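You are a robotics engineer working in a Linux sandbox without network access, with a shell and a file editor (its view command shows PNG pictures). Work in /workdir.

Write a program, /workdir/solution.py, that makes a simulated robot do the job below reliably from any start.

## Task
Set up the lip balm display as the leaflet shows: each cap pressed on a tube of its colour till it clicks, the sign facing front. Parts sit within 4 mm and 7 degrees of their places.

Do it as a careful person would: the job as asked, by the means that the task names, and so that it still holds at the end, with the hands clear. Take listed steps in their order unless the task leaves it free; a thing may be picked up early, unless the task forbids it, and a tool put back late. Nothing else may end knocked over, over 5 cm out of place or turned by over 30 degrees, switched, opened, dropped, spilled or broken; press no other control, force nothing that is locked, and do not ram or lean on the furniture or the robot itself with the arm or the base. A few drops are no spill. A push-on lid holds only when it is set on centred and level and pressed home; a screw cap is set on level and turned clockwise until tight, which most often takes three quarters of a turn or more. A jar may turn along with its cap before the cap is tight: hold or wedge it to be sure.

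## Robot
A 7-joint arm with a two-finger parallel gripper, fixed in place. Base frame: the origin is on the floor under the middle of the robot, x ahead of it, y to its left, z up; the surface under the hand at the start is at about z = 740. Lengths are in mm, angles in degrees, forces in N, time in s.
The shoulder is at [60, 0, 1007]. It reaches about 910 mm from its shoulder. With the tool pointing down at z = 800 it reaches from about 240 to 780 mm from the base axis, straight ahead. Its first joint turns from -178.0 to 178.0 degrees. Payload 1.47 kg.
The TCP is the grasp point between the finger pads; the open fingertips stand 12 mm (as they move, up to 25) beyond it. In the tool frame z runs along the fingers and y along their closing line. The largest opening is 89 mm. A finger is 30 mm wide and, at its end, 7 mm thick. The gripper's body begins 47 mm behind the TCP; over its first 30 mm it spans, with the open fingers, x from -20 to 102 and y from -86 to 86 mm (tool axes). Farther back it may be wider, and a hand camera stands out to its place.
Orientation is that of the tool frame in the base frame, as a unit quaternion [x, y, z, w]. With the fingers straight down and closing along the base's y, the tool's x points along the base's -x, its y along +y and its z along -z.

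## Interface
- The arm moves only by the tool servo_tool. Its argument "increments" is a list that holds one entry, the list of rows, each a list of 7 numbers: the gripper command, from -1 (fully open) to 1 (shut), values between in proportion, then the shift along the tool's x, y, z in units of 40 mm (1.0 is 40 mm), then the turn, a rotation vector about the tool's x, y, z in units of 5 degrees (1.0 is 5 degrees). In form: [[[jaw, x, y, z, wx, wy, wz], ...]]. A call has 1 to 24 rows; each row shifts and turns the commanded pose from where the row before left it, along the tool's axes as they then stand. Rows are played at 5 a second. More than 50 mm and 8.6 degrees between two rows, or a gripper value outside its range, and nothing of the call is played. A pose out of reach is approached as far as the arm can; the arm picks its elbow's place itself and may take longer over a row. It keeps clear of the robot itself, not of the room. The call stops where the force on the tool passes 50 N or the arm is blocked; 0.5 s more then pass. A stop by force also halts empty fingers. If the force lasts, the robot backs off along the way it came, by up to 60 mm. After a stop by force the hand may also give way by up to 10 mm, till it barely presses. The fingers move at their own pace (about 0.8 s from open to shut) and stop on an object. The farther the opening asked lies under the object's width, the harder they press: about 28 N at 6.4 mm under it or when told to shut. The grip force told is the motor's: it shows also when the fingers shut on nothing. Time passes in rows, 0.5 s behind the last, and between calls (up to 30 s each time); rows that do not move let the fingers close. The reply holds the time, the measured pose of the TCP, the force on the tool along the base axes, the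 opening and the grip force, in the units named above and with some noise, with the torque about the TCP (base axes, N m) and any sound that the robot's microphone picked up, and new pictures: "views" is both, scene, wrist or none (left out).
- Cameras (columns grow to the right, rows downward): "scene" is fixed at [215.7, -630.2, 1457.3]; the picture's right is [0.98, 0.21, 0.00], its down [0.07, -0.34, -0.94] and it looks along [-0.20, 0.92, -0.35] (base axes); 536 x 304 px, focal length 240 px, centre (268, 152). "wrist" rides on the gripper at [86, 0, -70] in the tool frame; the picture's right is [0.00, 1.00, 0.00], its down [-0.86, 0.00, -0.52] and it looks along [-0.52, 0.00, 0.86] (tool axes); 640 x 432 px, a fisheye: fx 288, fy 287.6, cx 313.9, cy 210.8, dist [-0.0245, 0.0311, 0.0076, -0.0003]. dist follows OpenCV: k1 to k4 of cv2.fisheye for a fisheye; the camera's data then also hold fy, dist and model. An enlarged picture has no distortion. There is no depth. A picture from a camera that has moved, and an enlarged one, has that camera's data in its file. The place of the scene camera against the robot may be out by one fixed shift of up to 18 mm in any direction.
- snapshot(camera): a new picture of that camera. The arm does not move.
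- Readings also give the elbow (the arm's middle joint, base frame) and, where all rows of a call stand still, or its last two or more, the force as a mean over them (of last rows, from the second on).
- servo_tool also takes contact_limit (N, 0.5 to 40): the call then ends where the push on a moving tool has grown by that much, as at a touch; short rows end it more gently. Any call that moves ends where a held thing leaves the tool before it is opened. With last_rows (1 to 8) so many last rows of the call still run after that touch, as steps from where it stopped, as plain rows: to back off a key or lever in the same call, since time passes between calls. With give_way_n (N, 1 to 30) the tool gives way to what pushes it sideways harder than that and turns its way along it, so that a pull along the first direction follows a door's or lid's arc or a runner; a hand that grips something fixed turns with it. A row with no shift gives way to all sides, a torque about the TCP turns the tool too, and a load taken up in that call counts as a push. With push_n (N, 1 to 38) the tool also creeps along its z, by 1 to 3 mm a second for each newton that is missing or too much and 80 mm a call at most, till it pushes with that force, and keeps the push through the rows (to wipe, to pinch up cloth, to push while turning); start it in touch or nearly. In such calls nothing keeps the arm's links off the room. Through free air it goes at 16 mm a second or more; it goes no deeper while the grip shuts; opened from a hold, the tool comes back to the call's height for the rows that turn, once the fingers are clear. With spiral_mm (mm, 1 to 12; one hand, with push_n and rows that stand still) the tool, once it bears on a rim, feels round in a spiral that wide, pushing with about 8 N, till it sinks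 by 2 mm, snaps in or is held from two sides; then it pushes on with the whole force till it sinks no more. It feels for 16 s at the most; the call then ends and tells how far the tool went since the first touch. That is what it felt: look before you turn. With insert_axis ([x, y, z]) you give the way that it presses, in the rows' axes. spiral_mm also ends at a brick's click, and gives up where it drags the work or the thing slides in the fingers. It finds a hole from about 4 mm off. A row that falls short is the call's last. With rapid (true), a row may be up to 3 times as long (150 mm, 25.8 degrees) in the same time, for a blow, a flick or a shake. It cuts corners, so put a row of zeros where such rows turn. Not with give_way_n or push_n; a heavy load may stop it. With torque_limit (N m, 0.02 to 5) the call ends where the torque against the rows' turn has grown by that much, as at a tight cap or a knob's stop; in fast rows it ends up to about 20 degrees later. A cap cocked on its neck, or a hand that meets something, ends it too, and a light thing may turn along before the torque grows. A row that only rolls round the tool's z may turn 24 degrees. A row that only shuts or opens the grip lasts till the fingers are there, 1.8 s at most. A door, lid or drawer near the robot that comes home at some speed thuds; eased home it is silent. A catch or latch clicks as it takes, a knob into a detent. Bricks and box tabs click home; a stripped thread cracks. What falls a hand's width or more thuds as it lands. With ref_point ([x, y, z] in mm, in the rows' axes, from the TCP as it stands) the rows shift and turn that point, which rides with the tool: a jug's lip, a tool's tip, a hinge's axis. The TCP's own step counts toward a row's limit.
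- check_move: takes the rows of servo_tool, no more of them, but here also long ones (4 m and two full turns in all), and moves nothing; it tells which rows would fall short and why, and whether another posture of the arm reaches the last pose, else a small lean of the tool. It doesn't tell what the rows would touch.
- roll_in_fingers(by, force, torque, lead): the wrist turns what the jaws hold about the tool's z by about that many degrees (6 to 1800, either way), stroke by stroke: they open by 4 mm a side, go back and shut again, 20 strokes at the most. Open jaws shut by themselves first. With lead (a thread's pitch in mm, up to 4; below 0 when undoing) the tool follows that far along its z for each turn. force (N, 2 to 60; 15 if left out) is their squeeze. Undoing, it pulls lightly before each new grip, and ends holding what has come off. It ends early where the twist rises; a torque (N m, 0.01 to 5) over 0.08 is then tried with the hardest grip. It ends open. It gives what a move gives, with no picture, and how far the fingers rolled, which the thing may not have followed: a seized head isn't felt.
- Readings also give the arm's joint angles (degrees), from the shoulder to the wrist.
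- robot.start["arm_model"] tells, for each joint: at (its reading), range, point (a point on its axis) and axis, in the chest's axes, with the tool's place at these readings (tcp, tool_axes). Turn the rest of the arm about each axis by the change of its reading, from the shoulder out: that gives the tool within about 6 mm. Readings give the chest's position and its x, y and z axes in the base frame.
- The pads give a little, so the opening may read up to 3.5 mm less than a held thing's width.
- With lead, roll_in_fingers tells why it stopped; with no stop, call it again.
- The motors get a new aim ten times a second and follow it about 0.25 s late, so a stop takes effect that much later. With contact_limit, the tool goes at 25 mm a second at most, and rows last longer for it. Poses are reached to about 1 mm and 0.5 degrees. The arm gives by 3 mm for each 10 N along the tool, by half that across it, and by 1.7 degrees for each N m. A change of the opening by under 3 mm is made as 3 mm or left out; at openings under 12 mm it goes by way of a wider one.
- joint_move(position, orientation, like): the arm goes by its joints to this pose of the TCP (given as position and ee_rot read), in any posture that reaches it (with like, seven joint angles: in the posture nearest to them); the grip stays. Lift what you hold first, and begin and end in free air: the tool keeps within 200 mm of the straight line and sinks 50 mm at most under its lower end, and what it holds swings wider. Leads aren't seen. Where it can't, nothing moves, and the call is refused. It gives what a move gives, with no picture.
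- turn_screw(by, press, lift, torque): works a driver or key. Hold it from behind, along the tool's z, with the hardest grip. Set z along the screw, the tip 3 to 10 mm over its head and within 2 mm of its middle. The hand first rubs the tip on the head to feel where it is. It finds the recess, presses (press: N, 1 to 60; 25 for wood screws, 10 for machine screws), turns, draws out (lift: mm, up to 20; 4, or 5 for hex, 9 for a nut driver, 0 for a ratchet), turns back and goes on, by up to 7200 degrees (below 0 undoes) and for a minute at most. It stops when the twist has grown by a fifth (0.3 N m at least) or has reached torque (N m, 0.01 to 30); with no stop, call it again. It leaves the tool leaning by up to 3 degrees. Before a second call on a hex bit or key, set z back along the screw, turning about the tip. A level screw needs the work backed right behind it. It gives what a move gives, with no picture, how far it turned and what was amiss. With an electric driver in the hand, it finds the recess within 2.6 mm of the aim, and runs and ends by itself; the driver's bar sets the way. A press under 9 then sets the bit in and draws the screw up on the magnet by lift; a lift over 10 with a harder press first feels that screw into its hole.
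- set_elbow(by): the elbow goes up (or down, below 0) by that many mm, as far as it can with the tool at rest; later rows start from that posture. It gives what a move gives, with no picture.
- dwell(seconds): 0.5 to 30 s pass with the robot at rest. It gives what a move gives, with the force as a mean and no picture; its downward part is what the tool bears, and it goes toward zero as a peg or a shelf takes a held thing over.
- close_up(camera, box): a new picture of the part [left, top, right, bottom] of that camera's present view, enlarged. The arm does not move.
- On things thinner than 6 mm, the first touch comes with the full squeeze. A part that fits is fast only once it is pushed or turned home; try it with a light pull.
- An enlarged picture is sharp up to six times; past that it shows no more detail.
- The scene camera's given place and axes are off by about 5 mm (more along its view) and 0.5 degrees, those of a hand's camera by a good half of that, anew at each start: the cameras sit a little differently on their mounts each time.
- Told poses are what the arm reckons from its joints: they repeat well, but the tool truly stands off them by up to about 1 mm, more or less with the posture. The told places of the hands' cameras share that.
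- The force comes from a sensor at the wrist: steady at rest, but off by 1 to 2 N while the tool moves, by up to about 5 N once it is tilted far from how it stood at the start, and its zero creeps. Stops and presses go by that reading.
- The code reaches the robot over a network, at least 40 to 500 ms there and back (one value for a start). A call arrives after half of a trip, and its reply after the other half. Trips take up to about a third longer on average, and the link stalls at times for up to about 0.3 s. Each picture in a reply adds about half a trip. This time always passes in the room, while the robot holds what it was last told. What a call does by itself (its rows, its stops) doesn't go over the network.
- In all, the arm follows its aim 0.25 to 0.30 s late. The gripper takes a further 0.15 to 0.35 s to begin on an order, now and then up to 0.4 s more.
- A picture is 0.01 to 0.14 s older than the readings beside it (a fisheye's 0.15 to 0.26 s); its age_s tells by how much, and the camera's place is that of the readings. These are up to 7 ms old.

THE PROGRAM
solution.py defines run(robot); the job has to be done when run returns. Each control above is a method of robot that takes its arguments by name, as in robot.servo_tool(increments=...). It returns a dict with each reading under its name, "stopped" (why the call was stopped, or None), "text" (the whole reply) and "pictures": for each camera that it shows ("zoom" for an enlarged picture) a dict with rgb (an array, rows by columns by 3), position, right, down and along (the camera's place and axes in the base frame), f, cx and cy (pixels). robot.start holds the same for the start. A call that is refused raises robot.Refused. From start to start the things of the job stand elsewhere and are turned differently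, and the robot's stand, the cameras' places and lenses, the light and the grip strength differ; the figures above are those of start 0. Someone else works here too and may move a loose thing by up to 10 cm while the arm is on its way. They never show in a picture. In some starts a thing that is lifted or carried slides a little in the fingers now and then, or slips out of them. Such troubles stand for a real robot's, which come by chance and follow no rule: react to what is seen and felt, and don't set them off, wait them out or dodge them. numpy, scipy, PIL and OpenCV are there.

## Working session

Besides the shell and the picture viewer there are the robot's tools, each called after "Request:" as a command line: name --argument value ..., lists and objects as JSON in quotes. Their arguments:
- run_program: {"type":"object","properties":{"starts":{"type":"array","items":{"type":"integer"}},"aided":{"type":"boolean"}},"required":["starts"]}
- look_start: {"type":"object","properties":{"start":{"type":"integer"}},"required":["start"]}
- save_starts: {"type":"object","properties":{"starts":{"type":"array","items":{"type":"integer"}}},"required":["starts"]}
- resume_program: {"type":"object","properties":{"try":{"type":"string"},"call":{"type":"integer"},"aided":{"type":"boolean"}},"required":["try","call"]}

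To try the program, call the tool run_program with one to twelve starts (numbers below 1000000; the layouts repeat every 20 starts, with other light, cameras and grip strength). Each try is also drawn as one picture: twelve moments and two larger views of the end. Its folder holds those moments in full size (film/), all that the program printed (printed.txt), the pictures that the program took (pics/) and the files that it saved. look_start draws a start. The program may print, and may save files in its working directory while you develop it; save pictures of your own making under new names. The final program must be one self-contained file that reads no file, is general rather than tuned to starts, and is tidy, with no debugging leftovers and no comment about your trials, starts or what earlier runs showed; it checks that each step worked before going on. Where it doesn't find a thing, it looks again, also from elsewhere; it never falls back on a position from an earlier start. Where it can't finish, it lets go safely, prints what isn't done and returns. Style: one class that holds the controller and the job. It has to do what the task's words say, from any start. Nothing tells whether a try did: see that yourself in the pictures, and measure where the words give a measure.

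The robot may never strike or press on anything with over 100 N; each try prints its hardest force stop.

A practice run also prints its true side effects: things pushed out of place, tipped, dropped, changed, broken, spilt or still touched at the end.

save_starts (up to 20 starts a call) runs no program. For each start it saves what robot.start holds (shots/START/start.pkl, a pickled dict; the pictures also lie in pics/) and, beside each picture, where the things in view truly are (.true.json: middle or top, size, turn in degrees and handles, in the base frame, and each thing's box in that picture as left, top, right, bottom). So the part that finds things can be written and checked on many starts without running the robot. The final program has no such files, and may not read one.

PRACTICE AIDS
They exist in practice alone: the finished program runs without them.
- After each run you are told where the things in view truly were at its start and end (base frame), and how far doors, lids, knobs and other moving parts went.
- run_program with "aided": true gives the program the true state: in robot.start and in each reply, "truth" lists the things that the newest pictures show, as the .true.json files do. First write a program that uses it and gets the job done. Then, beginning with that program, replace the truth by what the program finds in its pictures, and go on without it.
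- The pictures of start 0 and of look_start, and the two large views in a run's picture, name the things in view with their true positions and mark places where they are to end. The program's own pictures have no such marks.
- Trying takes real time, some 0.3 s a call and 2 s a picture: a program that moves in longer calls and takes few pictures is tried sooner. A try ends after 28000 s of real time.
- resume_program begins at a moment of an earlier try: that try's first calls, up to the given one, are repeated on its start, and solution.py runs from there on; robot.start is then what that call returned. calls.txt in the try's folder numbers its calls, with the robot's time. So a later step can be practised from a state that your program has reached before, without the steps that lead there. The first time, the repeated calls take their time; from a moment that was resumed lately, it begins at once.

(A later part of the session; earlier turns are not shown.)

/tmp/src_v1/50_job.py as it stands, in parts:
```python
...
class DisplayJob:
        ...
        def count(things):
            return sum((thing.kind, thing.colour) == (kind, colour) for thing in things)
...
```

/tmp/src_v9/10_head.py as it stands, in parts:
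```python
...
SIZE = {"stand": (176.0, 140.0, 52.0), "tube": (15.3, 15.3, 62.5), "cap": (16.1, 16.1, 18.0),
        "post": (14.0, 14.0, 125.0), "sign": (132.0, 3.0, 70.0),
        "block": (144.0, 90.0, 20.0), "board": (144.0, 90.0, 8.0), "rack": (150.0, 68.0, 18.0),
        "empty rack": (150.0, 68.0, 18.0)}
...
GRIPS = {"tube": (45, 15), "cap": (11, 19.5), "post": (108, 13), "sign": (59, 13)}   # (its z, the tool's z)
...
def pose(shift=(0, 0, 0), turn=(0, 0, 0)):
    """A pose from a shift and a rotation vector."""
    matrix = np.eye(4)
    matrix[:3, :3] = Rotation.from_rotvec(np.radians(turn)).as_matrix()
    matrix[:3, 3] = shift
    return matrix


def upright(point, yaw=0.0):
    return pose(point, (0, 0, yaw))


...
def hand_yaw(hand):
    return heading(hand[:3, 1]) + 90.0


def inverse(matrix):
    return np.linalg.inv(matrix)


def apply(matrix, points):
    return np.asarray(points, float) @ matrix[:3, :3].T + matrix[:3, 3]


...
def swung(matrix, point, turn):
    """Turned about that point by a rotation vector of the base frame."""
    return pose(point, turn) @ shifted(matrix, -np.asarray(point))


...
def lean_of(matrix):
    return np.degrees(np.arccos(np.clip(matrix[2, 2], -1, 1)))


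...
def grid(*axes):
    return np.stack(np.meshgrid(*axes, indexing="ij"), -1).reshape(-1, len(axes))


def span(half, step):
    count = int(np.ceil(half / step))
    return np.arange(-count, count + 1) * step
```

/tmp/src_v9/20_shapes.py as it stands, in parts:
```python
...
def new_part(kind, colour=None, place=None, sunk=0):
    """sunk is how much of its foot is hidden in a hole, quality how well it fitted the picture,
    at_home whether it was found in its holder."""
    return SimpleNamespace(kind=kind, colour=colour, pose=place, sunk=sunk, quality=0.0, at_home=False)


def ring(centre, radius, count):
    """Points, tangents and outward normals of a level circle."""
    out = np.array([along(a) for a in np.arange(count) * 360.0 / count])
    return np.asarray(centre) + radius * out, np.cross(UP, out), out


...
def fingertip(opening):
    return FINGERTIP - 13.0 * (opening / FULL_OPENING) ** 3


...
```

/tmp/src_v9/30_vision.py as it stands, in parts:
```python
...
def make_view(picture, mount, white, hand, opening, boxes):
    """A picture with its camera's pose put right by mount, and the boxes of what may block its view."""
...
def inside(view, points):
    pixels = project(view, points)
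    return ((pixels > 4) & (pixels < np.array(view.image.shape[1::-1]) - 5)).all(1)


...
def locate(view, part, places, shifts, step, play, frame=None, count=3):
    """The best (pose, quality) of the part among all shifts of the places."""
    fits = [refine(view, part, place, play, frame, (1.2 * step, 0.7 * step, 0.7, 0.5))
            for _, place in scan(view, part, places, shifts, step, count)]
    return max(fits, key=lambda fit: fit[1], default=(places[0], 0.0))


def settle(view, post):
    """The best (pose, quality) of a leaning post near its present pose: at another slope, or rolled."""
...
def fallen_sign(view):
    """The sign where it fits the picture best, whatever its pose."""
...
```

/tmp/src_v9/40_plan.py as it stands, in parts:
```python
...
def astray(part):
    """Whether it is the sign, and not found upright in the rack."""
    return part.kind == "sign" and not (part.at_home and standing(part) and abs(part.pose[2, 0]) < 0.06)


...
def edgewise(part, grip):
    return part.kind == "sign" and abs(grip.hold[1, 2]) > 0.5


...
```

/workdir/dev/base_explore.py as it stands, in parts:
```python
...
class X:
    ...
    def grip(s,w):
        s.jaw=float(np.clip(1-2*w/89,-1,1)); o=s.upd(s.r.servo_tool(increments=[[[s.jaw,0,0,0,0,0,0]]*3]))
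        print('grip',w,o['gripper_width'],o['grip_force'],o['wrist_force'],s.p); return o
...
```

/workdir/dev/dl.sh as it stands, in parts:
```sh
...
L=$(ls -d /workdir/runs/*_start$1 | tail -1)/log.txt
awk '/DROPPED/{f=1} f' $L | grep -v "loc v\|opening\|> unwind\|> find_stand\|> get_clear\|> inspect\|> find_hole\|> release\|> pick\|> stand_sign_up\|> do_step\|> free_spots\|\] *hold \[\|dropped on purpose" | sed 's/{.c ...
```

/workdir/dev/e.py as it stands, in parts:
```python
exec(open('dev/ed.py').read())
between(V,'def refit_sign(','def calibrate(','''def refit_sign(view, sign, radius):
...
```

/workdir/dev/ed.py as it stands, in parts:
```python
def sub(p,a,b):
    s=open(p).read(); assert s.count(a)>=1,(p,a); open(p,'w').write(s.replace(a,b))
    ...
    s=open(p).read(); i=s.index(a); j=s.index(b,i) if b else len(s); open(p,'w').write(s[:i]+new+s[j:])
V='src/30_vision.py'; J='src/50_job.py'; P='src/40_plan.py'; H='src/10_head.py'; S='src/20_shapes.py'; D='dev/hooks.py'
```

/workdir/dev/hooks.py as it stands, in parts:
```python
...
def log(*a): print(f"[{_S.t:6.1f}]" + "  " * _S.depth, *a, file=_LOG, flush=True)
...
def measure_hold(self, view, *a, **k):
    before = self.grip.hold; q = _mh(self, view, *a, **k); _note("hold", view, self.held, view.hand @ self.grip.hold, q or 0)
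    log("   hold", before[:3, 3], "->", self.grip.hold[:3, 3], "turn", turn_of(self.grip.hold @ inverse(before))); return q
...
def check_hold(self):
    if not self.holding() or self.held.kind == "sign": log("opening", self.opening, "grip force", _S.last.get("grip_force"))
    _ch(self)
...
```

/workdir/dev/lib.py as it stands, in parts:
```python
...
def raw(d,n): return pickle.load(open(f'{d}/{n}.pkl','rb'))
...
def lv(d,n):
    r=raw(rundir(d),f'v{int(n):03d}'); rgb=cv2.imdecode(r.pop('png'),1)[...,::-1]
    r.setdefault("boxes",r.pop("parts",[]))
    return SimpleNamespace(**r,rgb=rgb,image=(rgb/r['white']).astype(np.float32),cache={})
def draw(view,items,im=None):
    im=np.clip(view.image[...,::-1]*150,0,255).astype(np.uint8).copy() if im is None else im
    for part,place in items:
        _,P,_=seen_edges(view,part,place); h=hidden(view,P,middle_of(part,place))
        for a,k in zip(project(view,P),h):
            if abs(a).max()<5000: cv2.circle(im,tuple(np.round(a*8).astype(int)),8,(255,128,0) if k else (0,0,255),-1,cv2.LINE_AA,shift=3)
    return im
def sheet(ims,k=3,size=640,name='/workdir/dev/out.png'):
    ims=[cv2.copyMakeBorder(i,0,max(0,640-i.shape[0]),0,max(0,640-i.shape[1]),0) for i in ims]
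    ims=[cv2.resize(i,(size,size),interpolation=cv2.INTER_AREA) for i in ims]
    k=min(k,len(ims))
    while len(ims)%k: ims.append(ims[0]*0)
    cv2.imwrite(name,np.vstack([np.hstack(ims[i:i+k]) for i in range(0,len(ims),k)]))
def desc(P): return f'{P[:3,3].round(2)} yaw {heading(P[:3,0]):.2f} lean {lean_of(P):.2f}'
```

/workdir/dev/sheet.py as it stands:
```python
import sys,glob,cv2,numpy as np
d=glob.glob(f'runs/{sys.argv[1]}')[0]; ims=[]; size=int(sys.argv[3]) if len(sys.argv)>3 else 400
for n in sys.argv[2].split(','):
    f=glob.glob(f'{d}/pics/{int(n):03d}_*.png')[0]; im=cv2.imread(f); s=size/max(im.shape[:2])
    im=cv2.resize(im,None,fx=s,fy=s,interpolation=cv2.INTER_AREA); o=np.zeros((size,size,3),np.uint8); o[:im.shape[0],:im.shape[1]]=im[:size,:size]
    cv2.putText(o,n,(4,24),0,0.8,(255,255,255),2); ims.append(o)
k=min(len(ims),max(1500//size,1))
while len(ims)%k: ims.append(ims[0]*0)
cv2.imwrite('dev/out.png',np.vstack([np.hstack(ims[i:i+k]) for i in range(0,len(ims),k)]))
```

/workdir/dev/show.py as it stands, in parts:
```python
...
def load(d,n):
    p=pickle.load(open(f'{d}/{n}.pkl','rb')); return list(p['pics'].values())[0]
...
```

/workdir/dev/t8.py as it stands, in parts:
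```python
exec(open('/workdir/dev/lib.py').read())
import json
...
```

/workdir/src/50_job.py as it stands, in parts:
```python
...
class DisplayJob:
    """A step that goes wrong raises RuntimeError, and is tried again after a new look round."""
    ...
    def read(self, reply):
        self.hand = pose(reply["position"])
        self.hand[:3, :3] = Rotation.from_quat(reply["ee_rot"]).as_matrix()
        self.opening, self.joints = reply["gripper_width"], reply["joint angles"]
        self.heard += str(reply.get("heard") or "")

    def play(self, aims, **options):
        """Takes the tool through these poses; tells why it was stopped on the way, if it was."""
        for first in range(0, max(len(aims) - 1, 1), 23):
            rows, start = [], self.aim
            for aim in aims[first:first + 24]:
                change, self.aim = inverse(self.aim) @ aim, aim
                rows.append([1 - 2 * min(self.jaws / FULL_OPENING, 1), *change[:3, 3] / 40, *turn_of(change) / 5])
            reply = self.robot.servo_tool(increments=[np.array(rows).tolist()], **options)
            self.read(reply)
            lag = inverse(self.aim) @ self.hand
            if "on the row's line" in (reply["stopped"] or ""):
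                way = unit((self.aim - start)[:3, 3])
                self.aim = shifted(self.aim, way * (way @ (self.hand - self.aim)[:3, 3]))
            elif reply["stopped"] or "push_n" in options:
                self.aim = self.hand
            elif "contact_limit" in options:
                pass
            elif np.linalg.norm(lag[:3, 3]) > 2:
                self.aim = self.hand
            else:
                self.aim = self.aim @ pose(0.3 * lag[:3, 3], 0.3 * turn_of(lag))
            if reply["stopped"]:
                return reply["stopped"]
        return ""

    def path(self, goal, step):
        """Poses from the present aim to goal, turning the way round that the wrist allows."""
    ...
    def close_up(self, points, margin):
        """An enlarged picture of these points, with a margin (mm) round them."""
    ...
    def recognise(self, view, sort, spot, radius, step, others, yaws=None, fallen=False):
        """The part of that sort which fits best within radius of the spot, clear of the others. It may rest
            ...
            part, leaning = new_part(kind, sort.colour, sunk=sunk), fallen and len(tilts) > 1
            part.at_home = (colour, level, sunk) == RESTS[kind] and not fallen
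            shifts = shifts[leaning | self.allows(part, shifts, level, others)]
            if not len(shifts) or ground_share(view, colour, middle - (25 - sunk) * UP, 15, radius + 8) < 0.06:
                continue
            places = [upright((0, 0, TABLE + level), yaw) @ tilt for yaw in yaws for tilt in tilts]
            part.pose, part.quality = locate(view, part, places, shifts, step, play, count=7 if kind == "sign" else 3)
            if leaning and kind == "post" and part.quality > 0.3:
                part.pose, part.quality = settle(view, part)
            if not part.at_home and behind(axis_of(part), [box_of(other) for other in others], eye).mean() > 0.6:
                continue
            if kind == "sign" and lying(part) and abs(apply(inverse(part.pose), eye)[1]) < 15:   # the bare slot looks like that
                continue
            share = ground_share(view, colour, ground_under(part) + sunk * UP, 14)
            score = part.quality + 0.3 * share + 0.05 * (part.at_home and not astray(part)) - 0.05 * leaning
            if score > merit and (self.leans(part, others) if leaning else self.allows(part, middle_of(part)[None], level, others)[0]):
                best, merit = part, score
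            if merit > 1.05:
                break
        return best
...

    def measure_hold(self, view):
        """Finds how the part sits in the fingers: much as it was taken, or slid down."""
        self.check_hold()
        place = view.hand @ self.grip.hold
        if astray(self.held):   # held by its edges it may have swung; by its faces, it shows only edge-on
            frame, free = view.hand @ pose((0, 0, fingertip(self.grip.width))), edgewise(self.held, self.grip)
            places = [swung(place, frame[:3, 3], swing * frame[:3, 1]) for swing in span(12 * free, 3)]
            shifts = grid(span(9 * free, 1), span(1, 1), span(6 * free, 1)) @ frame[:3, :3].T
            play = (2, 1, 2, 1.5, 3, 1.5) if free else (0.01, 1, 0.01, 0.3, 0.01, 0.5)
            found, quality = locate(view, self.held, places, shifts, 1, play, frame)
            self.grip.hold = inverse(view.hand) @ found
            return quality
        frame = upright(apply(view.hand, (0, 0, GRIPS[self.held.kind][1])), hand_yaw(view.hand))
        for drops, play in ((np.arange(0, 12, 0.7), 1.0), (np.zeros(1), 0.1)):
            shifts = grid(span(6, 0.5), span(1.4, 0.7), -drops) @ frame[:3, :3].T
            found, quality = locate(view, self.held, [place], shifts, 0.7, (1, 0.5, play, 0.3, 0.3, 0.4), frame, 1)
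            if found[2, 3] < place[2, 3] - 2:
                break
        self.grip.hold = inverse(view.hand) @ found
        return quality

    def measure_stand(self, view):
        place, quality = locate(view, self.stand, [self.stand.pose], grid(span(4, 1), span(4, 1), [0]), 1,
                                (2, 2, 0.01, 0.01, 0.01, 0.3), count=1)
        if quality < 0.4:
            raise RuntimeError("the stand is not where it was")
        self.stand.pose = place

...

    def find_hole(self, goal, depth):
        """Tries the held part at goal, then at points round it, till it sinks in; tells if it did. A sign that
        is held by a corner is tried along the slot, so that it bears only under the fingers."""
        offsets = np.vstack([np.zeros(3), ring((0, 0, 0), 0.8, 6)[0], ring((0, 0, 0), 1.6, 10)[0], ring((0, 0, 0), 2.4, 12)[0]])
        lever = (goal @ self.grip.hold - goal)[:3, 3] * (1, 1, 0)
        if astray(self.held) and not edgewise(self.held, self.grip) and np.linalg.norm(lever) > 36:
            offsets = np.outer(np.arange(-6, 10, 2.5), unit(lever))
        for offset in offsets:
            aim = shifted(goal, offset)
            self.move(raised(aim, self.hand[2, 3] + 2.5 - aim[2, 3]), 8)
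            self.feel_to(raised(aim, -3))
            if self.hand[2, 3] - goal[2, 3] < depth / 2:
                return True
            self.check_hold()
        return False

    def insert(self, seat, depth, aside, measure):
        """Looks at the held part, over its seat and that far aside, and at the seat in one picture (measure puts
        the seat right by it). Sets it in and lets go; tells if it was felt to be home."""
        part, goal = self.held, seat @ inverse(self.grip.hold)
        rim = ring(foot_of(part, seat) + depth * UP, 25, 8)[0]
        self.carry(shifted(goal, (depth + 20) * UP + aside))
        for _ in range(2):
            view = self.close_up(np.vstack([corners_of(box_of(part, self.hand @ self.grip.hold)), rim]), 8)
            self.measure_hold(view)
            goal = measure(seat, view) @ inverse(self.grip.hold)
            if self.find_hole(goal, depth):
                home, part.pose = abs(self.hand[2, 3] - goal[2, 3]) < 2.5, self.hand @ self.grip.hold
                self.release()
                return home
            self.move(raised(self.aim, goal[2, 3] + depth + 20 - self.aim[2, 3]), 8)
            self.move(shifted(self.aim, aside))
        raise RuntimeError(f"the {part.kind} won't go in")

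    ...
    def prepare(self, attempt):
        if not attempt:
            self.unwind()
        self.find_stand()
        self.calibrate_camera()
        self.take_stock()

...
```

```bash
cd /workdir && cat > dev/t9.py <<'F'
exec(open('/workdir/dev/lib.py').read())
import re
from multiprocessing import Pool
cases=[]
for L in sorted(glob.glob('runs/0[3-7]*/log.txt')):
    R=os.path.dirname(L); lines=open(L).read().split('\n')
    for i,l in enumerate(lines):
        m=re.search(r' hold v(\d+) (\w+) (\w*)',l)
        if m and '  hold [' in lines[i+1]:
            a=[float(x) for x in re.findall(r'-?[0-9]+\.?[0-9]*(?:e-?[0-9]+)?',lines[i+1].split('hold')[1])]
            nxt=' '.join(lines[i+2:i+200]).split('> release')[0].count("contact_limit")
            cases.append((R,int(m[1]),m[2],m[3] or None,a,nxt,l))
def work(c):
    R,n,kind,col,a,nxt,l=c
    try: v=lv(R,n); F=raw(R,'fits')
    except Exception: return
    P=[P for tag,m,k,cc,su,P,q in F if m==n and tag=='hold'][0]
    if lean_of(P)>10: return
    hold=pose(turn=-np.array(a[6:9]))@inverse(v.hand)@P; hold[:3,3]=a[:3]
    part=new_part(kind,col); place=v.hand@hold; frame=upright(apply(v.hand,(0,0,GRIPS[kind][1])),hand_yaw(v.hand))
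    def fit(sw,drops,play,tp=0.3):
        shifts = grid(span(6, 0.5), span(1.4, 0.7), -drops) @ frame[:3, :3].T
        f,q=locate(v,part,[swung(place,frame[:3,3],sw*frame[:3,1])],shifts,0.7,(1,.5,play,.3,tp,.4),frame,1)
        return (inverse(v.hand)@f)[:3,3].round(1),round(lean_of(f),1),round(q,2),round(place[2,3]-f[2,3],1)
    o=fit(0,np.arange(0,12,.7),1); w=fit(0,np.arange(0,18,.7),1); z=fit(0,np.zeros(1),.1)
    if o[3]>2 or w[3]>2:
        best=max((fit(sw,np.arange(0,18,.7),1,1.5) for sw in span(9,1.5)),key=lambda r:r[2])
        return f"{R[5:]} v{n} {kind} probes {nxt} {l.split(' q ')[1][:50]}\n    still {z} old {o} wide {w} tilt {best}"
with Pool(8) as p:
    for r in p.map(work,cases):
        if r: print(r.replace('array','').replace('np.float64',''))
print(len(cases))
F
nproc; time python dev/t9.py
```

```text
2
036_start77 v35 cap probes 1 0.96 
    still (([-5.3, -0.3, 36.3]), (0.3), 0.91, (0.0)) old (([-6.7, -0.2, 37.9]), (0.3), 0.96, (2.1)) wide (([-6.7, -0.2, 37.9]), (0.3), 0.96, (2.1)) tilt (([-9.7, -0. , 42.6]), (6.3), 0.96, (7.6))
036_start77 v79 sign probes 2 0.95 
    still (([-0.1, -0.4, 71.8]), (0.2), 0.98, (0.0)) old (([-0.7, -0.3, 76.5]), (0.3), 0.97, (4.7)) wide (([-0.7, -0.3, 76.5]), (0.3), 0.97, (4.7)) tilt (([-0.7, -0.3, 76.5]), (0.3), 0.97, (4.7))
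036_start82 v126 sign probes 2 0.77 
    still (([25.7,  0.1, 71.2]), (0.2), 0.81, (-0.1)) old (([20.2,  0.1, 75. ]), (0.0), 0.98, (3.7)) wide (([20.2,  0.1, 75. ]), (0.0), 0.98, (3.7)) tilt (([21.3,  0.2, 73.9]), (0.9), 0.99, (2.6))
036_start83 v113 sign probes 2 0.87 
    still (([20.4,  0.3, 71.7]), (0.4), 0.83, (-0.1)) old (([20.4,  0.3, 74.5]), (0.5), 0.87, (2.8)) wide (([20.4,  0.3, 74.5]), (0.5), 0.87, (2.8)) tilt (([17.1,  0.5, 73.9]), (2.3), 1.0, (2.2))
036_start84 v73 post probes 3 0.94 
    still (([  1.2,  -0.7, 120.6]), (0.1), 0.93, (-0.0)) old (([  1.3,  -0.7, 120.3]), (0.1), 0.93, (-0.3)) wide (([ -3.5,  -0.5, 123.8]), (0.1), 0.75, (3.2)) tilt (([  6.4,  -0.9, 124. ]), (5.4), 0.93, (3.4))
038_start78 v82 cap probes 1 0.93 err [-1.8 -1.  -5.1] tilt 2 yaw -172.0
    still (([-5.3, -1.1, 36.4]), (0.2), 0.79, (0.0)) old (([-8.5, -0.9, 40. ]), (0.5), 0.95, (4.6)) wide (([-10.4,  -0.6,  42.1]), (0.5), 0.78, (7.3)) tilt (([-7.2, -1. , 38.2]), (0.6), 1.0, (2.4))
038_start78 v179 sign probes 2 0.94 err [-1.2  2.6 -9.3] tilt 0 yaw 76.0
    still (([ 8.9, -1.7, 70.9]), (0.1), 0.97, (-0.0)) old (([ 8.7, -1.8, 80.1]), (0.1), 0.88, (9.1)) wide (([ 8.7, -1.8, 80.1]), (0.1), 0.88, (9.1)) tilt (([15.3, -1.7, 73.4]), (6.2), 0.94, (1.1))
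039_start86 v96 post probes 4 0.80 
    still (([  2.2,   0.8, 120.3]), (0.4), 0.76, (0.0)) old (([  1.2,   0.8, 122.7]), (0.1), 0.81, (2.4)) wide (([  1.2,   0.8, 122.7]), (0.1), 0.81, (2.4)) tilt (([  2.2,   0.8, 120.4]), (0.9), 0.84, (0.1))
039_start91 v100 sign probes 2 0.98 
    still (([-1.8, -0.1, 72. ]), (0.4), 0.94, (-0.0)) old (([-2.2, -0.3, 74.9]), (0.1), 1.0, (2.9)) wide (([-2.2, -0.3, 74.9]), (0.1), 1.0, (2.9)) tilt (([-2.2, -0.3, 74.8]), (0.1), 1.0, (2.8))
039_start95 v72 post probes 4 0.93 
    still (([  3.6,   0.4, 120.5]), (0.1), 0.82, (0.0)) old (([ -0.4,   0.8, 123.9]), (0.0), 0.94, (3.4)) wide (([ -0.4,   0.8, 123.9]), (0.0), 0.94, (3.4)) tilt (([ -0.4,   0.8, 123.9]), (0.1), 0.94, (3.4))
040_start96 v408 sign probes 51 0.76 err [ 0.5 -0.3  0.4] tilt 0 yaw -43.0
    still (([-11.7,   0.1,  71. ]), (0.3), np.float32(0.79), (-0.0)) old (([-13.3,   0.7,  77.9]), (0.3), np.float32(0.71), (7.0)) wide (([-15.5,   1.2,  87.6]), (0.1), np.float32(0.68), (17.0)) tilt (([-23.4,   1.4,  80.9]), (7.6), np.float32(0.75), (12.0))
040_start96 v409 sign probes 22 0.77 err [-1.  -0.1 -7.3] tilt 0 yaw -43.0
    still (([-11.5,   0.6,  71.1]), (0.2), np.float32(0.86), (-0.0)) old (([-13.2,   0.7,  78.5]), (0.2), 0.78, (7.6)) wide (([-13.2,   0.7,  78.5]), (0.2), 0.78, (7.6)) tilt (([-17.2,   0.8,  79.1]), (2.9), 0.79, (9.0))
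041_start102 v238 sign probes 2 0.82 err [-1.8  0.8 -6.6] tilt 0 yaw -46.0
    still (([ 0.6,  0.1, 71.4]), (0.6), 0.9, (0.0)) old (([-0.3,  0.6, 78.2]), (0.4), 0.85, (6.8)) wide (([-0.3,  0.6, 78.2]), (0.4), 0.85, (6.8)) tilt (([-0.3,  0.6, 78.4]), (0.4), 0.85, (7.0))
042_start105 v197 cap probes 1 0.98 err [ 0.   0.5 -0.3] tilt 1 yaw -154.0
    still (([-1. , -0.1, 31.1]), (0.3), 0.98, (-0.0)) old (([-1.2, -0.1, 31.2]), (0.3), np.float32(0.97), (0.1)) wide (([-3.4,  0.1, 34.2]), (0.4), 0.85, (3.1)) tilt (([-1.1, -0.2, 30.9]), (1.3), 0.98, (-0.2))
051_start124 v97 post probes 3 0.94 err [ 0.2 -0.4 -0. ] tilt 0 yaw 52.0
    still (([  7.7,   0.4, 121.3]), (0.6), 0.63, (-0.1)) old (([  0.4,   0.2, 126.5]), (0.3), 0.94, (5.1)) wide (([  0.3,   0.2, 126.8]), (0.4), 0.95, (5.4)) tilt (([  0.2,   0.2, 127.1]), (0.5), 0.96, (5.7))
051_start126 v105 sign probes 2 0.96 err [ 1.  -1.1  4.1] tilt 0 yaw -176.0
    still (([ 3.8,  0.8, 71.9]), (0.6), 0.83, (0.0)) old (([ 3.1,  0.7, 78.5]), (0.1), 0.96, (6.6)) wide (([ 2.9,  0.7, 80.5]), (0.0), 0.95, (8.6)) tilt (([ 2.9,  0.7, 80.5]), (0.0), 0.95, (8.6))
057_start133 v88 post probes 2 0.86 err [ 0.2  1.6 -0.4] tilt 0 yaw -14.0
    still (([  0.5,   1. , 120.6]), (0.2), 0.72, (0.0)) old (([ -0.4,   0.5, 122.5]), (0.6), 0.82, (1.9)) wide (([ -0.5,   0.5, 122.7]), (0.6), 0.86, (2.1)) tilt (([  5.9,   0.9, 125.4]), (6.0), 0.87, (4.7))
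066_start132 v112 sign probes 1 0.38 err [-0.9  1.  -9.7] tilt 9 yaw 130.0
    still (([-51.1,   0.4,  73.8]), (0.3), 0.74, (0.0)) old (([-52.4,   0.3,  76.5]), (0.3), 0.7, (2.7)) wide (([-52.4,   0.3,  76.5]), (0.3), 0.7, (2.7)) tilt (([-50.8,   0.3,  75.2]), (1.7), 0.81, (1.4))
067_start129 v26 sign probes 3 0.70 err [-0.6 -2.2 -0.7] tilt 1 yaw 132.0
    still (([42.8,  1.9, 68.4]), (0.2), 0.8, (-0.0)) old (([46.2,  1.9, 73.3]), (0.2), 0.93, (4.8)) wide (([46.2,  1.9, 73.3]), (0.2), 0.93, (4.8)) tilt (([45.8,  1.9, 72.9]), (1.8), 1.0, (4.5))
072_start140 v34 sign probes 1 0.74 err [ -5.    3.7 -14.2] tilt 5 yaw 138.0
    still (([ 2.3,  0.7, 95.4]), (0.2), 0.68, (0.0)) old (([-3.7,  0.8, 99.1]), (0.2), 0.78, (5.9)) wide (([-3.7,  0.8, 99.1]), (0.2), 0.78, (5.9)) tilt (([ 0.1,  0.8, 96.1]), (1.7), 0.85, (1.5))
710
real	1m49.563s
user	3m27.190s
sys	0m8.460s
```

```bash
cd /workdir && python - <<'F'
s=open('dev/t9.py').read()
a=s.index("    o=fit(0,np.arange(0,12"); b=s.index("with Pool")
s=s[:a]+'''    o=fit(0,np.arange(0,12,.7),1); z=fit(0,np.zeros(1),.1); old=o if o[3]>2 else z
    new=z
    if z[2]<0.92:
        for r in (fit(0,np.arange(2,11,.7),1),fit(0,np.arange(11,18,.7),1)):
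            if r[3]>2 and r[2]-0.04-0.006*r[3]>new[2]-(0.04+0.006*new[3])*(new is not z): new=r
    if np.linalg.norm(new[0]-old[0])>0.7 or new is not z:
        return f"{R[5:]} v{n} {kind} probes {nxt} {l.split(' q ')[1][:50]}\\n    still {z} old {old} new {new}"
'''+s[b:].replace("Pool(8)","Pool(2)")
open('dev/t9.py','w').write(s)
F
time python dev/t9.py
```

```text
036_start76 v129 cap probes 2 0.69 
    still (([-5.4,  0.8, 36.8]), (0.2), 0.63, (0.0)) old (([-5.4,  0.8, 36.8]), (0.2), 0.63, (0.0)) new (([-13.1,   1.8,  46.8]), (0.2), 0.9, (12.3))
036_start76 v141 sign probes 2 0.95 
    still (([24.4,  1.3, 71.8]), (0.2), 0.72, (-0.0)) old (([24.4,  1.3, 71.8]), (0.2), 0.72, (-0.0)) new (([21.2,  1.2, 74.3]), (0.2), 0.84, (2.5))
036_start77 v35 cap probes 1 0.96 
    still (([-5.3, -0.3, 36.3]), (0.3), 0.91, (0.0)) old (([-6.7, -0.2, 37.9]), (0.3), 0.96, (2.1)) new (([-5.3, -0.3, 36.3]), (0.3), 0.91, (0.0))
036_start77 v79 sign probes 2 0.95 
    still (([-0.1, -0.4, 71.8]), (0.2), 0.98, (0.0)) old (([-0.7, -0.3, 76.5]), (0.3), 0.97, (4.7)) new (([-0.1, -0.4, 71.8]), (0.2), 0.98, (0.0))
036_start82 v126 sign probes 2 0.77 
    still (([25.7,  0.1, 71.2]), (0.2), 0.81, (-0.1)) old (([20.2,  0.1, 75. ]), (0.0), 0.98, (3.7)) new (([20.2,  0.1, 74.9]), (0.0), 0.98, (3.6))
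036_start83 v113 sign probes 2 0.87 
    still (([20.4,  0.3, 71.7]), (0.4), 0.83, (-0.1)) old (([20.4,  0.3, 74.5]), (0.5), 0.87, (2.8)) new (([20.4,  0.3, 71.7]), (0.4), 0.83, (-0.1))
038_start78 v82 cap probes 1 0.93 err [-1.8 -1.  -5.1] tilt 2 yaw -172.0
    still (([-5.3, -1.1, 36.4]), (0.2), 0.79, (0.0)) old (([-8.5, -0.9, 40. ]), (0.5), 0.95, (4.6)) new (([-8.5, -0.9, 39.9]), (0.5), 0.95, (4.5))
038_start78 v179 sign probes 2 0.94 err [-1.2  2.6 -9.3] tilt 0 yaw 76.0
    still (([ 8.9, -1.7, 70.9]), (0.1), 0.97, (-0.0)) old (([ 8.7, -1.8, 80.1]), (0.1), 0.88, (9.1)) new (([ 8.9, -1.7, 70.9]), (0.1), 0.97, (-0.0))
039_start86 v96 post probes 4 0.80 
    still (([  2.2,   0.8, 120.3]), (0.4), 0.76, (0.0)) old (([  1.2,   0.8, 122.7]), (0.1), 0.81, (2.4)) new (([  1.3,   0.8, 122.7]), (0.1), 0.83, (2.4))
039_start91 v100 sign probes 2 0.98 
    still (([-1.8, -0.1, 72. ]), (0.4), 0.94, (-0.0)) old (([-2.2, -0.3, 74.9]), (0.1), 1.0, (2.9)) new (([-1.8, -0.1, 72. ]), (0.4), 0.94, (-0.0))
039_start95 v72 post probes 4 0.93 
    still (([  3.6,   0.4, 120.5]), (0.1), 0.82, (0.0)) old (([ -0.4,   0.8, 123.9]), (0.0), 0.94, (3.4)) new (([ -0.4,   0.8, 123.8]), (0.0), 0.94, (3.3))
040_start96 v408 sign probes 51 0.76 err [ 0.5 -0.3  0.4] tilt 0 yaw -43.0
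    still (([-11.7,   0.1,  71. ]), (0.3), np.float32(0.79), (-0.0)) old (([-13.3,   0.7,  77.9]), (0.3), np.float32(0.71), (7.0)) new (([-11.7,   0.1,  71. ]), (0.3), np.float32(0.79), (-0.0))
040_start96 v409 sign probes 22 0.77 err [-1.  -0.1 -7.3] tilt 0 yaw -43.0
    still (([-11.5,   0.6,  71.1]), (0.2), np.float32(0.86), (-0.0)) old (([-13.2,   0.7,  78.5]), (0.2), 0.78, (7.6)) new (([-11.5,   0.6,  71.1]), (0.2), np.float32(0.86), (-0.0))
041_start102 v238 sign probes 2 0.82 err [-1.8  0.8 -6.6] tilt 0 yaw -46.0
    still (([ 0.6,  0.1, 71.4]), (0.6), 0.9, (0.0)) old (([-0.3,  0.6, 78.2]), (0.4), 0.85, (6.8)) new (([ 0.6,  0.1, 71.4]), (0.6), 0.9, (0.0))
051_start124 v40 cap probes 2 0.67 err [ 1.2 -0.   2.1] tilt 8 yaw -148.0
    still (([-1.6,  0.5, 37.4]), (0.2), 0.63, (0.0)) old (([-1.6,  0.5, 37.4]), (0.2), 0.63, (0.0)) new (([-3.1,  0.4, 39.1]), (0.1), 0.69, (2.2))
051_start124 v97 post probes 3 0.94 err [ 0.2 -0.4 -0. ] tilt 0 yaw 52.0
    still (([  7.7,   0.4, 121.3]), (0.6), 0.63, (-0.1)) old (([  0.4,   0.2, 126.5]), (0.3), 0.94, (5.1)) new (([  0.4,   0.2, 126.5]), (0.3), 0.91, (5.1))
051_start126 v105 sign probes 2 0.96 err [ 1.  -1.1  4.1] tilt 0 yaw -176.0
    still (([ 3.8,  0.8, 71.9]), (0.6), 0.83, (0.0)) old (([ 3.1,  0.7, 78.5]), (0.1), 0.96, (6.6)) new (([ 3.1,  0.7, 78.4]), (0.1), 0.94, (6.5))
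064_start132 v119 sign probes 1 0.71 err [ 3.5 -6.  -3.8] tilt 3 yaw -54.0
    still (([40.5,  1.2, 64.1]), (0.2), 0.77, (-0.0)) old (([40.5,  1.2, 64.1]), (0.2), 0.77, (-0.0)) new (([46.4,  1. , 68.9]), (0.2), 0.93, (4.8))
066_start132 v112 sign probes 1 0.38 err [-0.9  1.  -9.7] tilt 9 yaw 130.0
    still (([-51.1,   0.4,  73.8]), (0.3), 0.74, (0.0)) old (([-52.4,   0.3,  76.5]), (0.3), 0.7, (2.7)) new (([-51.1,   0.4,  73.8]), (0.3), 0.74, (0.0))
067_start129 v26 sign probes 3 0.70 err [-0.6 -2.2 -0.7] tilt 1 yaw 132.0
    still (([42.8,  1.9, 68.4]), (0.2), 0.8, (-0.0)) old (([46.2,  1.9, 73.3]), (0.2), 0.93, (4.8)) new (([46.3,  1.9, 73.2]), (0.2), 0.93, (4.8))
072_start140 v34 sign probes 1 0.74 err [ -5.    3.7 -14.2] tilt 5 yaw 138.0
    still (([ 2.3,  0.7, 95.4]), (0.2), 0.68, (0.0)) old (([-3.7,  0.8, 99.1]), (0.2), 0.78, (5.9)) new (([-3.7,  0.7, 99.1]), (0.2), 0.8, (5.9))
710
real	1m10.615s
user	2m9.729s
sys	0m6.257s
```

```bash
cd /workdir && cat dev/ed.py && python - <<'F'
exec(open('dev/ed.py').read())
s=open(J).read()
a=s.index("    def measure_hold(self, view):"); b=s.index("    def measure_stand(self, view):")
s=s[:a]+'''    def measure_hold(self, view):
        """Finds how the part sits in the fingers: much as it was taken, or slid down if that fits clearly better."""
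        self.check_hold()
        place, fits = view.hand @ self.grip.hold, []
        if astray(self.held):   # held by its edges it may have swung; by its faces, it shows only edge-on
            frame, free = view.hand @ pose((0, 0, fingertip(self.grip.width))), edgewise(self.held, self.grip)
            places = [swung(place, frame[:3, 3], swing * frame[:3, 1]) for swing in span(12 * free, 3)]
            shifts = grid(span(9 * free, 1), span(1, 1), span(6 * free, 1)) @ frame[:3, :3].T
            play = (2, 1, 2, 1.5, 3, 1.5) if free else (0.01, 1, 0.01, 0.3, 0.01, 0.5)
            self.grip.hold = inverse(view.hand) @ locate(view, self.held, places, shifts, 1, play, frame)[0]
            return
        frame = upright(apply(view.hand, (0, 0, GRIPS[self.held.kind][1])), hand_yaw(view.hand))
        for drops in [np.zeros(1)] + np.array_split(np.arange(2, min(SIZE[self.held.kind][2] / 3, 18), 0.7), 2):
            shifts = grid(span(6, 0.5), span(1.4, 0.7), -drops) @ frame[:3, :3].T
            found, quality = locate(view, self.held, [place], shifts, 0.7, (1, 0.5, 1 if fits else 0.1, 0.3, 0.3, 0.4), frame, 1)
            slide = (place - found)[2, 3]
            if slide > 2 or not fits:
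                fits.append((quality - 0.04 * (slide > 2) - 0.006 * slide, found))
            if fits[-1][0] > 0.92:
                break
        self.grip.hold = inverse(view.hand) @ max(fits, key=lambda fit: fit[0])[1]

'''+s[b:]
s=s.replace('''    def find_hole(self, goal, depth):
        """Tries the held part at goal, then at points round it, till it sinks in; tells if it did. A sign that
        is held by a corner is tried along the slot, so that it bears only under the fingers."""
        offsets = np.vstack([np.zeros(3), ring((0, 0, 0), 0.8, 6)[0], ring((0, 0, 0), 1.6, 10)[0], ring((0, 0, 0), 2.4, 12)[0]])
''','''    def find_hole(self, goal, depth, rings):
        """Tries the held part at goal, then on so many rings round it, till it sinks in; tells if it did. A sign
        that is held by a corner is tried along the slot, so that it bears only under the fingers."""
        offsets = np.vstack([np.zeros(3)] + [ring((0, 0, 0), *size)[0] for size in ((0.8, 6), (1.6, 10), (2.4, 12))[:rings]])
''')
s=s.replace('''        for _ in range(2):
            view = self.close_up(np.vstack([corners_of''','''        for rings in (0, 3):   # after a first miss it looks again, as the part may have slid
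            view = self.close_up(np.vstack([corners_of''')
s=s.replace("if self.find_hole(goal, depth):","if self.find_hole(goal, depth, rings):")
open(J,'w').write(s)
h=open('dev/hooks.py').read()
h=h.replace('view.hand @ self.grip.hold, q or 0)','view.hand @ self.grip.hold, 0.5)')
open('dev/hooks.py','w').write(h)
F
python - <<'F'
import glob,re,collections
c=collections.Counter()
for L in sorted(glob.glob('/workdir/runs/0[3-7]*/log.txt')):
    t=open(L).read()
    for m in re.finditer(r' hold v\d+ (\w+).*?> find_hole(.*?)(> release|!!| hold v)',t,re.S):
        c[m[1],min(m[2].count('contact_limit'),8),m[3]]+=1
for k in sorted(c): print(k,c[k])
F
```

```text
def sub(p,a,b):
    s=open(p).read(); assert s.count(a)>=1,(p,a); open(p,'w').write(s.replace(a,b))
def between(p,a,b,new):
    s=open(p).read(); i=s.index(a); j=s.index(b,i) if b else len(s); open(p,'w').write(s[:i]+new+s[j:])
V='src/30_vision.py'; J='src/50_job.py'; P='src/40_plan.py'; H='src/10_head.py'; S='src/20_shapes.py'; D='dev/hooks.py'
('cap', 1, '> release') 273
('cap', 2, '> release') 5
('cap', 3, '> release') 1
('cap', 4, '> release') 1
('cap', 8, '> release') 2
('post', 1, '> release') 24
('post', 2, '> release') 9
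('post', 3, '> release') 12
('post', 4, '> release') 21
('post', 5, '> release') 11
('post', 6, '> release') 3
('post', 7, '> release') 1
('post', 8, '> release') 1
('sign', 1, '> release') 8
('sign', 2, '> release') 44
('sign', 3, '> release') 1
('sign', 8, ' hold v') 1
('sign', 8, '> release') 1
('tube', 1, '> release') 266
('tube', 2, '> release') 3
('tube', 3, '> release') 4
('tube', 4, '> release') 12
('tube', 5, '> release') 1
```

```bash
cd /workdir && python - <<'F'
exec(open('dev/ed.py').read())
sub(J,"for rings in (0, 3):   # after a first miss it looks again, as the part may have slid","for rings in (1, 3):   # it looks again before the wide search, as the part may have slid")
F
python dev/sheet.py 074_start144 372,378,380,382,383,386,389,400,402,407,408,411,414,421 300
```

```text
(no output)
```

View /workdir/dev/out.png

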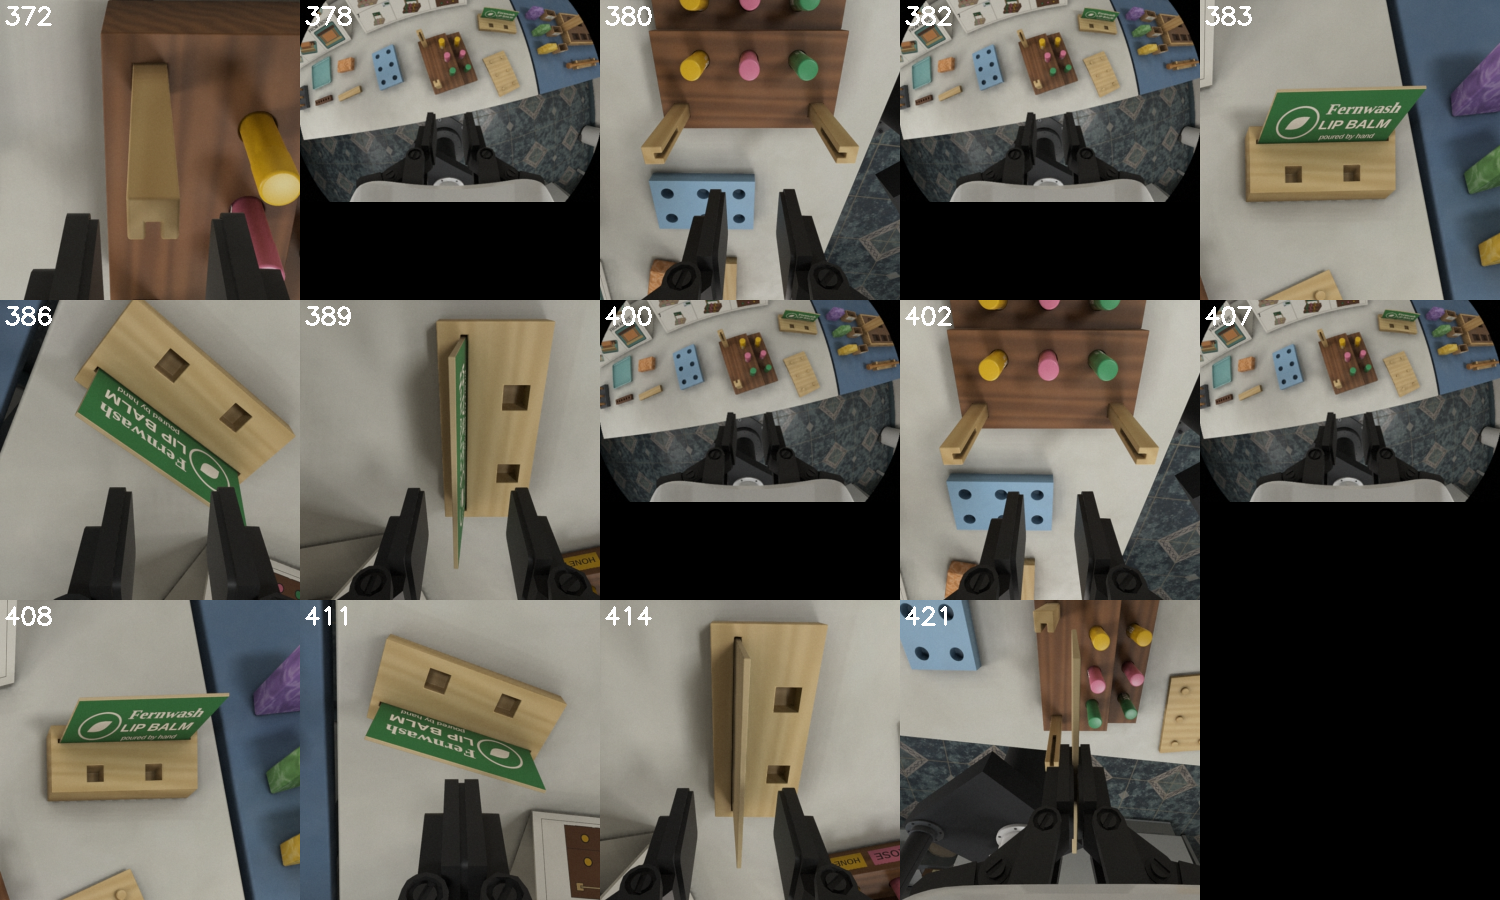

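```bash
cd /workdir && ls runs/074_start144/pics | grep png | head -40 | tr '\n' ' '; grep -n " mount \|sign" runs/075_start144/log.txt | head -20 | cut -c1-200; cat > dev/t10.py <<'F'
exec(open('/workdir/dev/lib.py').read())
import json,re
R='runs/075_start144'; old=lv(R,10); d=raw(R,'v010'); eye=inverse(old.hand)@old.told; mount=inverse(old.told)@old.camera
ims=[]
for f in sorted(glob.glob('runs/074_start144/pics/0[3-6]*_zoom.png')):
    pic=json.load(open(f[:-3]+'json')); pic['rgb']=cv2.imread(f)[...,::-1].copy()
    v=make_view(pic,mount,d['white'],np.eye(4),25,[]); v=make_view(pic,mount,d['white'],v.told@inverse(eye),25,[])
    if not inside(v,np.array([[716,208,781.]])).all(): continue
    s=fallen_sign(v); print(f[-12:],s.quality, s.pose is not None and desc(s.pose))
    ims.append(draw(v,[(s,s.pose)] if s.pose is not None else []))
sheet(ims,4,380)
F
python dev/t10.py
```

```text
000_scene.png 000_wrist.png 001_wrist.png 006_wrist.png 009_zoom.png 012_zoom.png 020_zoom.png 025_zoom.png 029_wrist.png 030_zoom.png 031_zoom.png 032_zoom.png 033_zoom.png 034_zoom.png 035_zoom.png 036_zoom.png 037_zoom.png 038_zoom.png 040_zoom.png 041_zoom.png 042_zoom.png 044_zoom.png 047_wrist.png 048_zoom.png 049_zoom.png 050_zoom.png 053_zoom.png 055_zoom.png 064_zoom.png 070_zoom.png 074_zoom.png 077_zoom.png 086_zoom.png 092_zoom.png 096_zoom.png 102_zoom.png 111_zoom.png 117_zoom.png 120_zoom.png 123_zoom.png 10:[  32.2] mount [-3.01 -0.04 -1.73] [-0.29  0.07 -0.12] [458.6 264.1 740. ] yaw 52.5 lean 0.0
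37:[  40.1]   loc v11 sign  [711.7 209.2 746. ] yaw -54.5 lean 6.5 q 0.98 err [-0.8  3.1 -0.2] tilt 4 yaw -56.0
254:[ 597.9] > do_step sign  call 328
255:[ 597.9]   > pick sign  call 328
256:[ 604.9]     loc v81 sign  [713.9 207.6 746. ] yaw -55.0 lean 4.2 q 0.96 err [ 0.1  0.9 -0.1] tilt 5 yaw -56.0
257:[ 610.2]     loc v82 sign  [713.5 206.9 746. ] yaw -55.3 lean 4.5 q 0.97 err [-0.2  0.5 -0.1] tilt 5 yaw -56.0
260:[ 617.5]   > set_in sign call 338
262:[ 624.1]     hold v83 sign  [437.6 283.3 907.7] yaw 52.9 lean 0.3 q 0.95 err [-0.6  1.2 -0.3] tilt 0 yaw 53.0
269:[ 642.0]   > inspect sign call 347
270:[ 642.0]     loc v84 sign  [419.4 295.7 840. ] yaw 52.7 lean 0.1 q 0.96 err [ 0.3  1.7 -0. ] tilt 0 yaw 52.0
033_zoom.png 0.0 False
050_zoom.png 0.0 False
```

```bash
cd /workdir && python - <<'F'
exec(open('dev/ed.py').read())
sub(J,'''                part.pose, part.quality = settle(view, part)
''','''                part.pose, part.quality = settle(view, part)
            if kind == "sign" and not may_lean:   # it stands on its whole lower edge
                part.pose = part.pose @ pose(turn=(0, np.degrees(np.arcsin(part.pose[2, 0])), 0))
''')
F
cat > dev/t10.py <<'F'
exec(open('/workdir/dev/lib.py').read())
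import json,re
R='runs/075_start144'; old=lv(R,10); d=raw(R,'v010'); eye=inverse(old.hand)@old.told; mount=inverse(old.told)@old.camera
job=DisplayJob.__new__(DisplayJob); job.rack=None; job.holders={}; job.mishaps=[]; job.stand=new_part('stand',None,upright((458.6,264.1,740),52.5))
_l=locate
def locate(*a,**k):
    P,q=_l(*a,**k); print('   raw roll',round(P[2,0],3),round(q,2)); return P,q
for f in sorted(glob.glob('runs/074_start144/pics/0[3-6]*_zoom.png')):
    pic=json.load(open(f[:-3]+'json')); pic['rgb']=cv2.imread(f)[...,::-1].copy()
    v=make_view(pic,mount,d['white'],np.eye(4),25,[]); v=make_view(pic,mount,d['white'],v.told@inverse(eye),25,[])
    if not inside(v,np.array([[716,208,781.]])).all(): continue
    for dx in (0,4,8):
        s=job.recognise(v,new_part('sign'),np.array([716+dx,208,770.]),60,2.5,[]); print(f[-12:],s.quality, s.pose is not None and (desc(s.pose),s.pose[2,0].round(3),astray(s)))
F
python dev/t10.py
```

```text
   raw roll -0.005 0.73
033_zoom.png 0.7290323 ('[712.83 209.3  746.  ] yaw -54.88 lean 5.54', np.float64(-0.0), False)
   raw roll -0.005 0.72
033_zoom.png 0.72345114 ('[713.12 209.48 746.  ] yaw -54.87 lean 5.24', np.float64(-0.0), False)
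   raw roll -0.004 0.73
033_zoom.png 0.72788024 ('[712.82 209.29 746.  ] yaw -54.89 lean 5.55', np.float64(-0.0), False)
   raw roll 0.002 0.82
050_zoom.png 0.8152173913043478 ('[713.39 207.64 746.  ] yaw -55.23 lean 4.94', np.float64(0.0), False)
   raw roll 0.011 0.85
050_zoom.png 0.8478260869565217 ('[715.   208.23 746.  ] yaw -55.60 lean 3.51', np.float64(0.0), False)
   raw roll 0.011 0.85
050_zoom.png 0.8478260869565217 ('[714.96 208.22 746.  ] yaw -55.59 lean 3.55', np.float64(0.0), False)
```

```bash
cd /workdir && cat > dev/replay.py <<'F'
# replays prepare() from a run's own pictures: replay.py RUN
exec(open('/workdir/dev/lib.py').read())
import json
R=glob.glob(f'runs/{sys.argv[1]}')[0]
files=[f for f in sorted(glob.glob(R+'/pics/*.png')) if 'scene' not in f]
def load(f):
    pic=json.load(open(f[:-3]+'json')); pic['rgb']=cv2.imread(f)[...,::-1].copy(); return pic
def told(pic): return make_view(pic,np.eye(4),np.ones(3),np.eye(4),25,[]).told
class Bot:
    Refused=KeyError
    def __init__(s): s.i=1; s.start={'position':[0,0,0],'ee_rot':[0,1,0,0],'gripper_width':25,'joint angles':[0]*7}
    def get(s,kind):
        while kind not in files[s.i]:
            if kind=='zoom': print('   (no close-up was taken here)'); return s.last
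            print('   skip',files[s.i][-13:]); s.i+=1
        s.last=load(files[s.i]); print(files[s.i][-13:]); s.i+=1
        if hasattr(s,'job'): s.job.hand=s.job.aim=told(s.last)@inverse(EYE)
        return s.last
    def snapshot(s,camera): return {'pictures':{'wrist':s.get('wrist')}}
    def close_up(s,camera,box): return {'pictures':{'zoom':s.get('zoom')}}
p0=load(files[0]); T=told(p0); EYE=pose([86,0,-70]); EYE[:3,:3]=np.array([[0,1,0],[-.857,0,-.515],[-.515,0,.857]]).T
if len(sys.argv)>2: o=lv(sys.argv[2],10); EYE=inverse(o.hand)@o.told
bot=Bot(); H=T@inverse(EYE); bot.start.update(position=H[:3,3],ee_rot=Rotation.from_matrix(H[:3,:3]).as_quat())
job=DisplayJob(bot); bot.job=job
job.travel=lambda *a,**k:None; job.unwind=lambda:None
_r=job.recognise
def rec(view,sort,*a,**k):
    p=_r(view,sort,*a,**k)
    if p.quality>0.5 and sort.kind in ('sign',): print('     ',sort.kind,desc(p.pose),round(p.quality,2),p.at_home,astray(p),k)
    return p
job.recognise=rec
job.prepare(1)
for p in job.loose: print(p.kind,p.colour,desc(p.pose),round(p.quality,2),p.at_home,astray(p))
F
git diff 2>/dev/null | head -1; cp src/50_job.py /tmp/50_new.py; cp /tmp/src_v9/50_job.py src/50_job.py; python dev/replay.py 074_start144 runs/075_start144; cp /tmp/50_new.py src/50_job.py
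```

```text
001_wrist.png
006_wrist.png
/009_zoom.png
/012_zoom.png
/020_zoom.png
/025_zoom.png
029_wrist.png
/030_zoom.png
/031_zoom.png
/032_zoom.png
/033_zoom.png
/034_zoom.png
/035_zoom.png
/036_zoom.png
/037_zoom.png
/038_zoom.png
/040_zoom.png
/041_zoom.png
/042_zoom.png
/044_zoom.png
      sign [714.79 208.9  746.  ] yaw -55.26 lean 4.04 0.86 True False {'fallen': False}
047_wrist.png
/048_zoom.png
/049_zoom.png
/050_zoom.png
tube mint [351.75 424.07 745.  ] yaw 0.02 lean 0.00 0.83 True False
tube rose [382.57 463.03 745.  ] yaw -0.38 lean 0.00 0.94 True False
tube honey [315.81 452.26 745.  ] yaw -0.00 lean 0.00 0.87 True False
tube honey [346.57 491.05 745.  ] yaw -6.75 lean 0.00 0.95 True False
cap mint [493.62  57.9  748.  ] yaw -5.38 lean 0.00 0.85 True False
cap rose [510.39 122.64 748.  ] yaw -6.12 lean 0.00 0.83 True False
cap rose [585.08 119.47 748.  ] yaw -3.79 lean 0.00 0.88 True False
cap honey [559.02  76.46 748.  ] yaw -4.47 lean 0.00 0.94 True False
cap honey [533.06  33.82 748.  ] yaw -5.59 lean 0.00 0.88 True False
post None [703.79 165.36 744.  ] yaw -145.97 lean 0.00 0.83 True False
sign None [714.79 208.9  746.  ] yaw -55.26 lean 4.04 0.86 True False
tube mint [320.89 385.   745.  ] yaw 0.34 lean 0.00 0.79 True False
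tube rose [285.75 411.18 745.  ] yaw -12.47 lean 0.00 0.81 True False
cap mint [536.33 156.66 748.  ] yaw -3.58 lean 0.00 0.88 True False
post None [668.84 214.69 744.  ] yaw -54.43 lean 0.00 0.82 True False
```

```bash
cd /workdir && sed -i 's/p.at_home,astray(p),k)/p.at_home,astray(p),p.pose[2,0].round(3),k)/' dev/replay.py && cp /tmp/src_v9/50_job.py src/50_job.py; python dev/replay.py 074_start144 runs/075_start144 | grep sign;  python dev/replay.py 074_start144 | grep sign; cp /tmp/50_new.py src/50_job.py; python - <<'F'
import pickle,glob,numpy as np
r=[]
for f in glob.glob('/workdir/runs/0[3-7]*/fits.pkl'):
    for tag,n,k,c,su,P,q in pickle.load(open(f,'rb')):
        if k=='sign' and tag=='loc' and su==13 and q>0.6 and n<30: r.append((round(abs(P[2,0]),3),round(q,2),f.split('/')[3],n))
print(len(r),sorted(r)[-14:])
F
python dev/sheet.py 074_start144 044,050,355,365 375
```

```text
      sign [714.79 208.9  746.  ] yaw -55.26 lean 4.04 0.86 True False 0.01 {'fallen': False}
sign None [714.79 208.9  746.  ] yaw -55.26 lean 4.04 0.86 True False
      sign [726.9  210.93 746.  ] yaw -57.68 lean 6.17 0.87 True True 0.063 {'fallen': False}
sign None [726.9  210.93 746.  ] yaw -57.68 lean 6.17 0.87 True True
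212 [(np.float64(0.057), np.float64(0.87), '036_start82', 21), (np.float64(0.059), np.float64(0.79), '039_start89', 17), (np.float64(0.066), 0.77, '067_start129', 27), (np.float64(0.069), np.float64(0.99), '039_start89', 22), (np.float64(0.072), np.float64(0.68), '054_start127', 25), (np.float64(0.075), 0.75, '064_start132', 25), (np.float64(0.077), np.float64(0.83), '034_start70', 17), (np.float64(0.13), 0.64, '060_start132', 27), (np.float64(0.174), 0.79, '072_start140', 23), (np.float64(0.178), 0.62, '072_start140', 23), (np.float64(0.992), np.float32(0.94), '072_start140', 29), (np.float64(1.0), np.float64(0.73), '054_start127', 23), (np.float64(1.0), 0.95, '067_start129', 25), (np.float64(1.0), 0.98, '067_start129', 24)]
```

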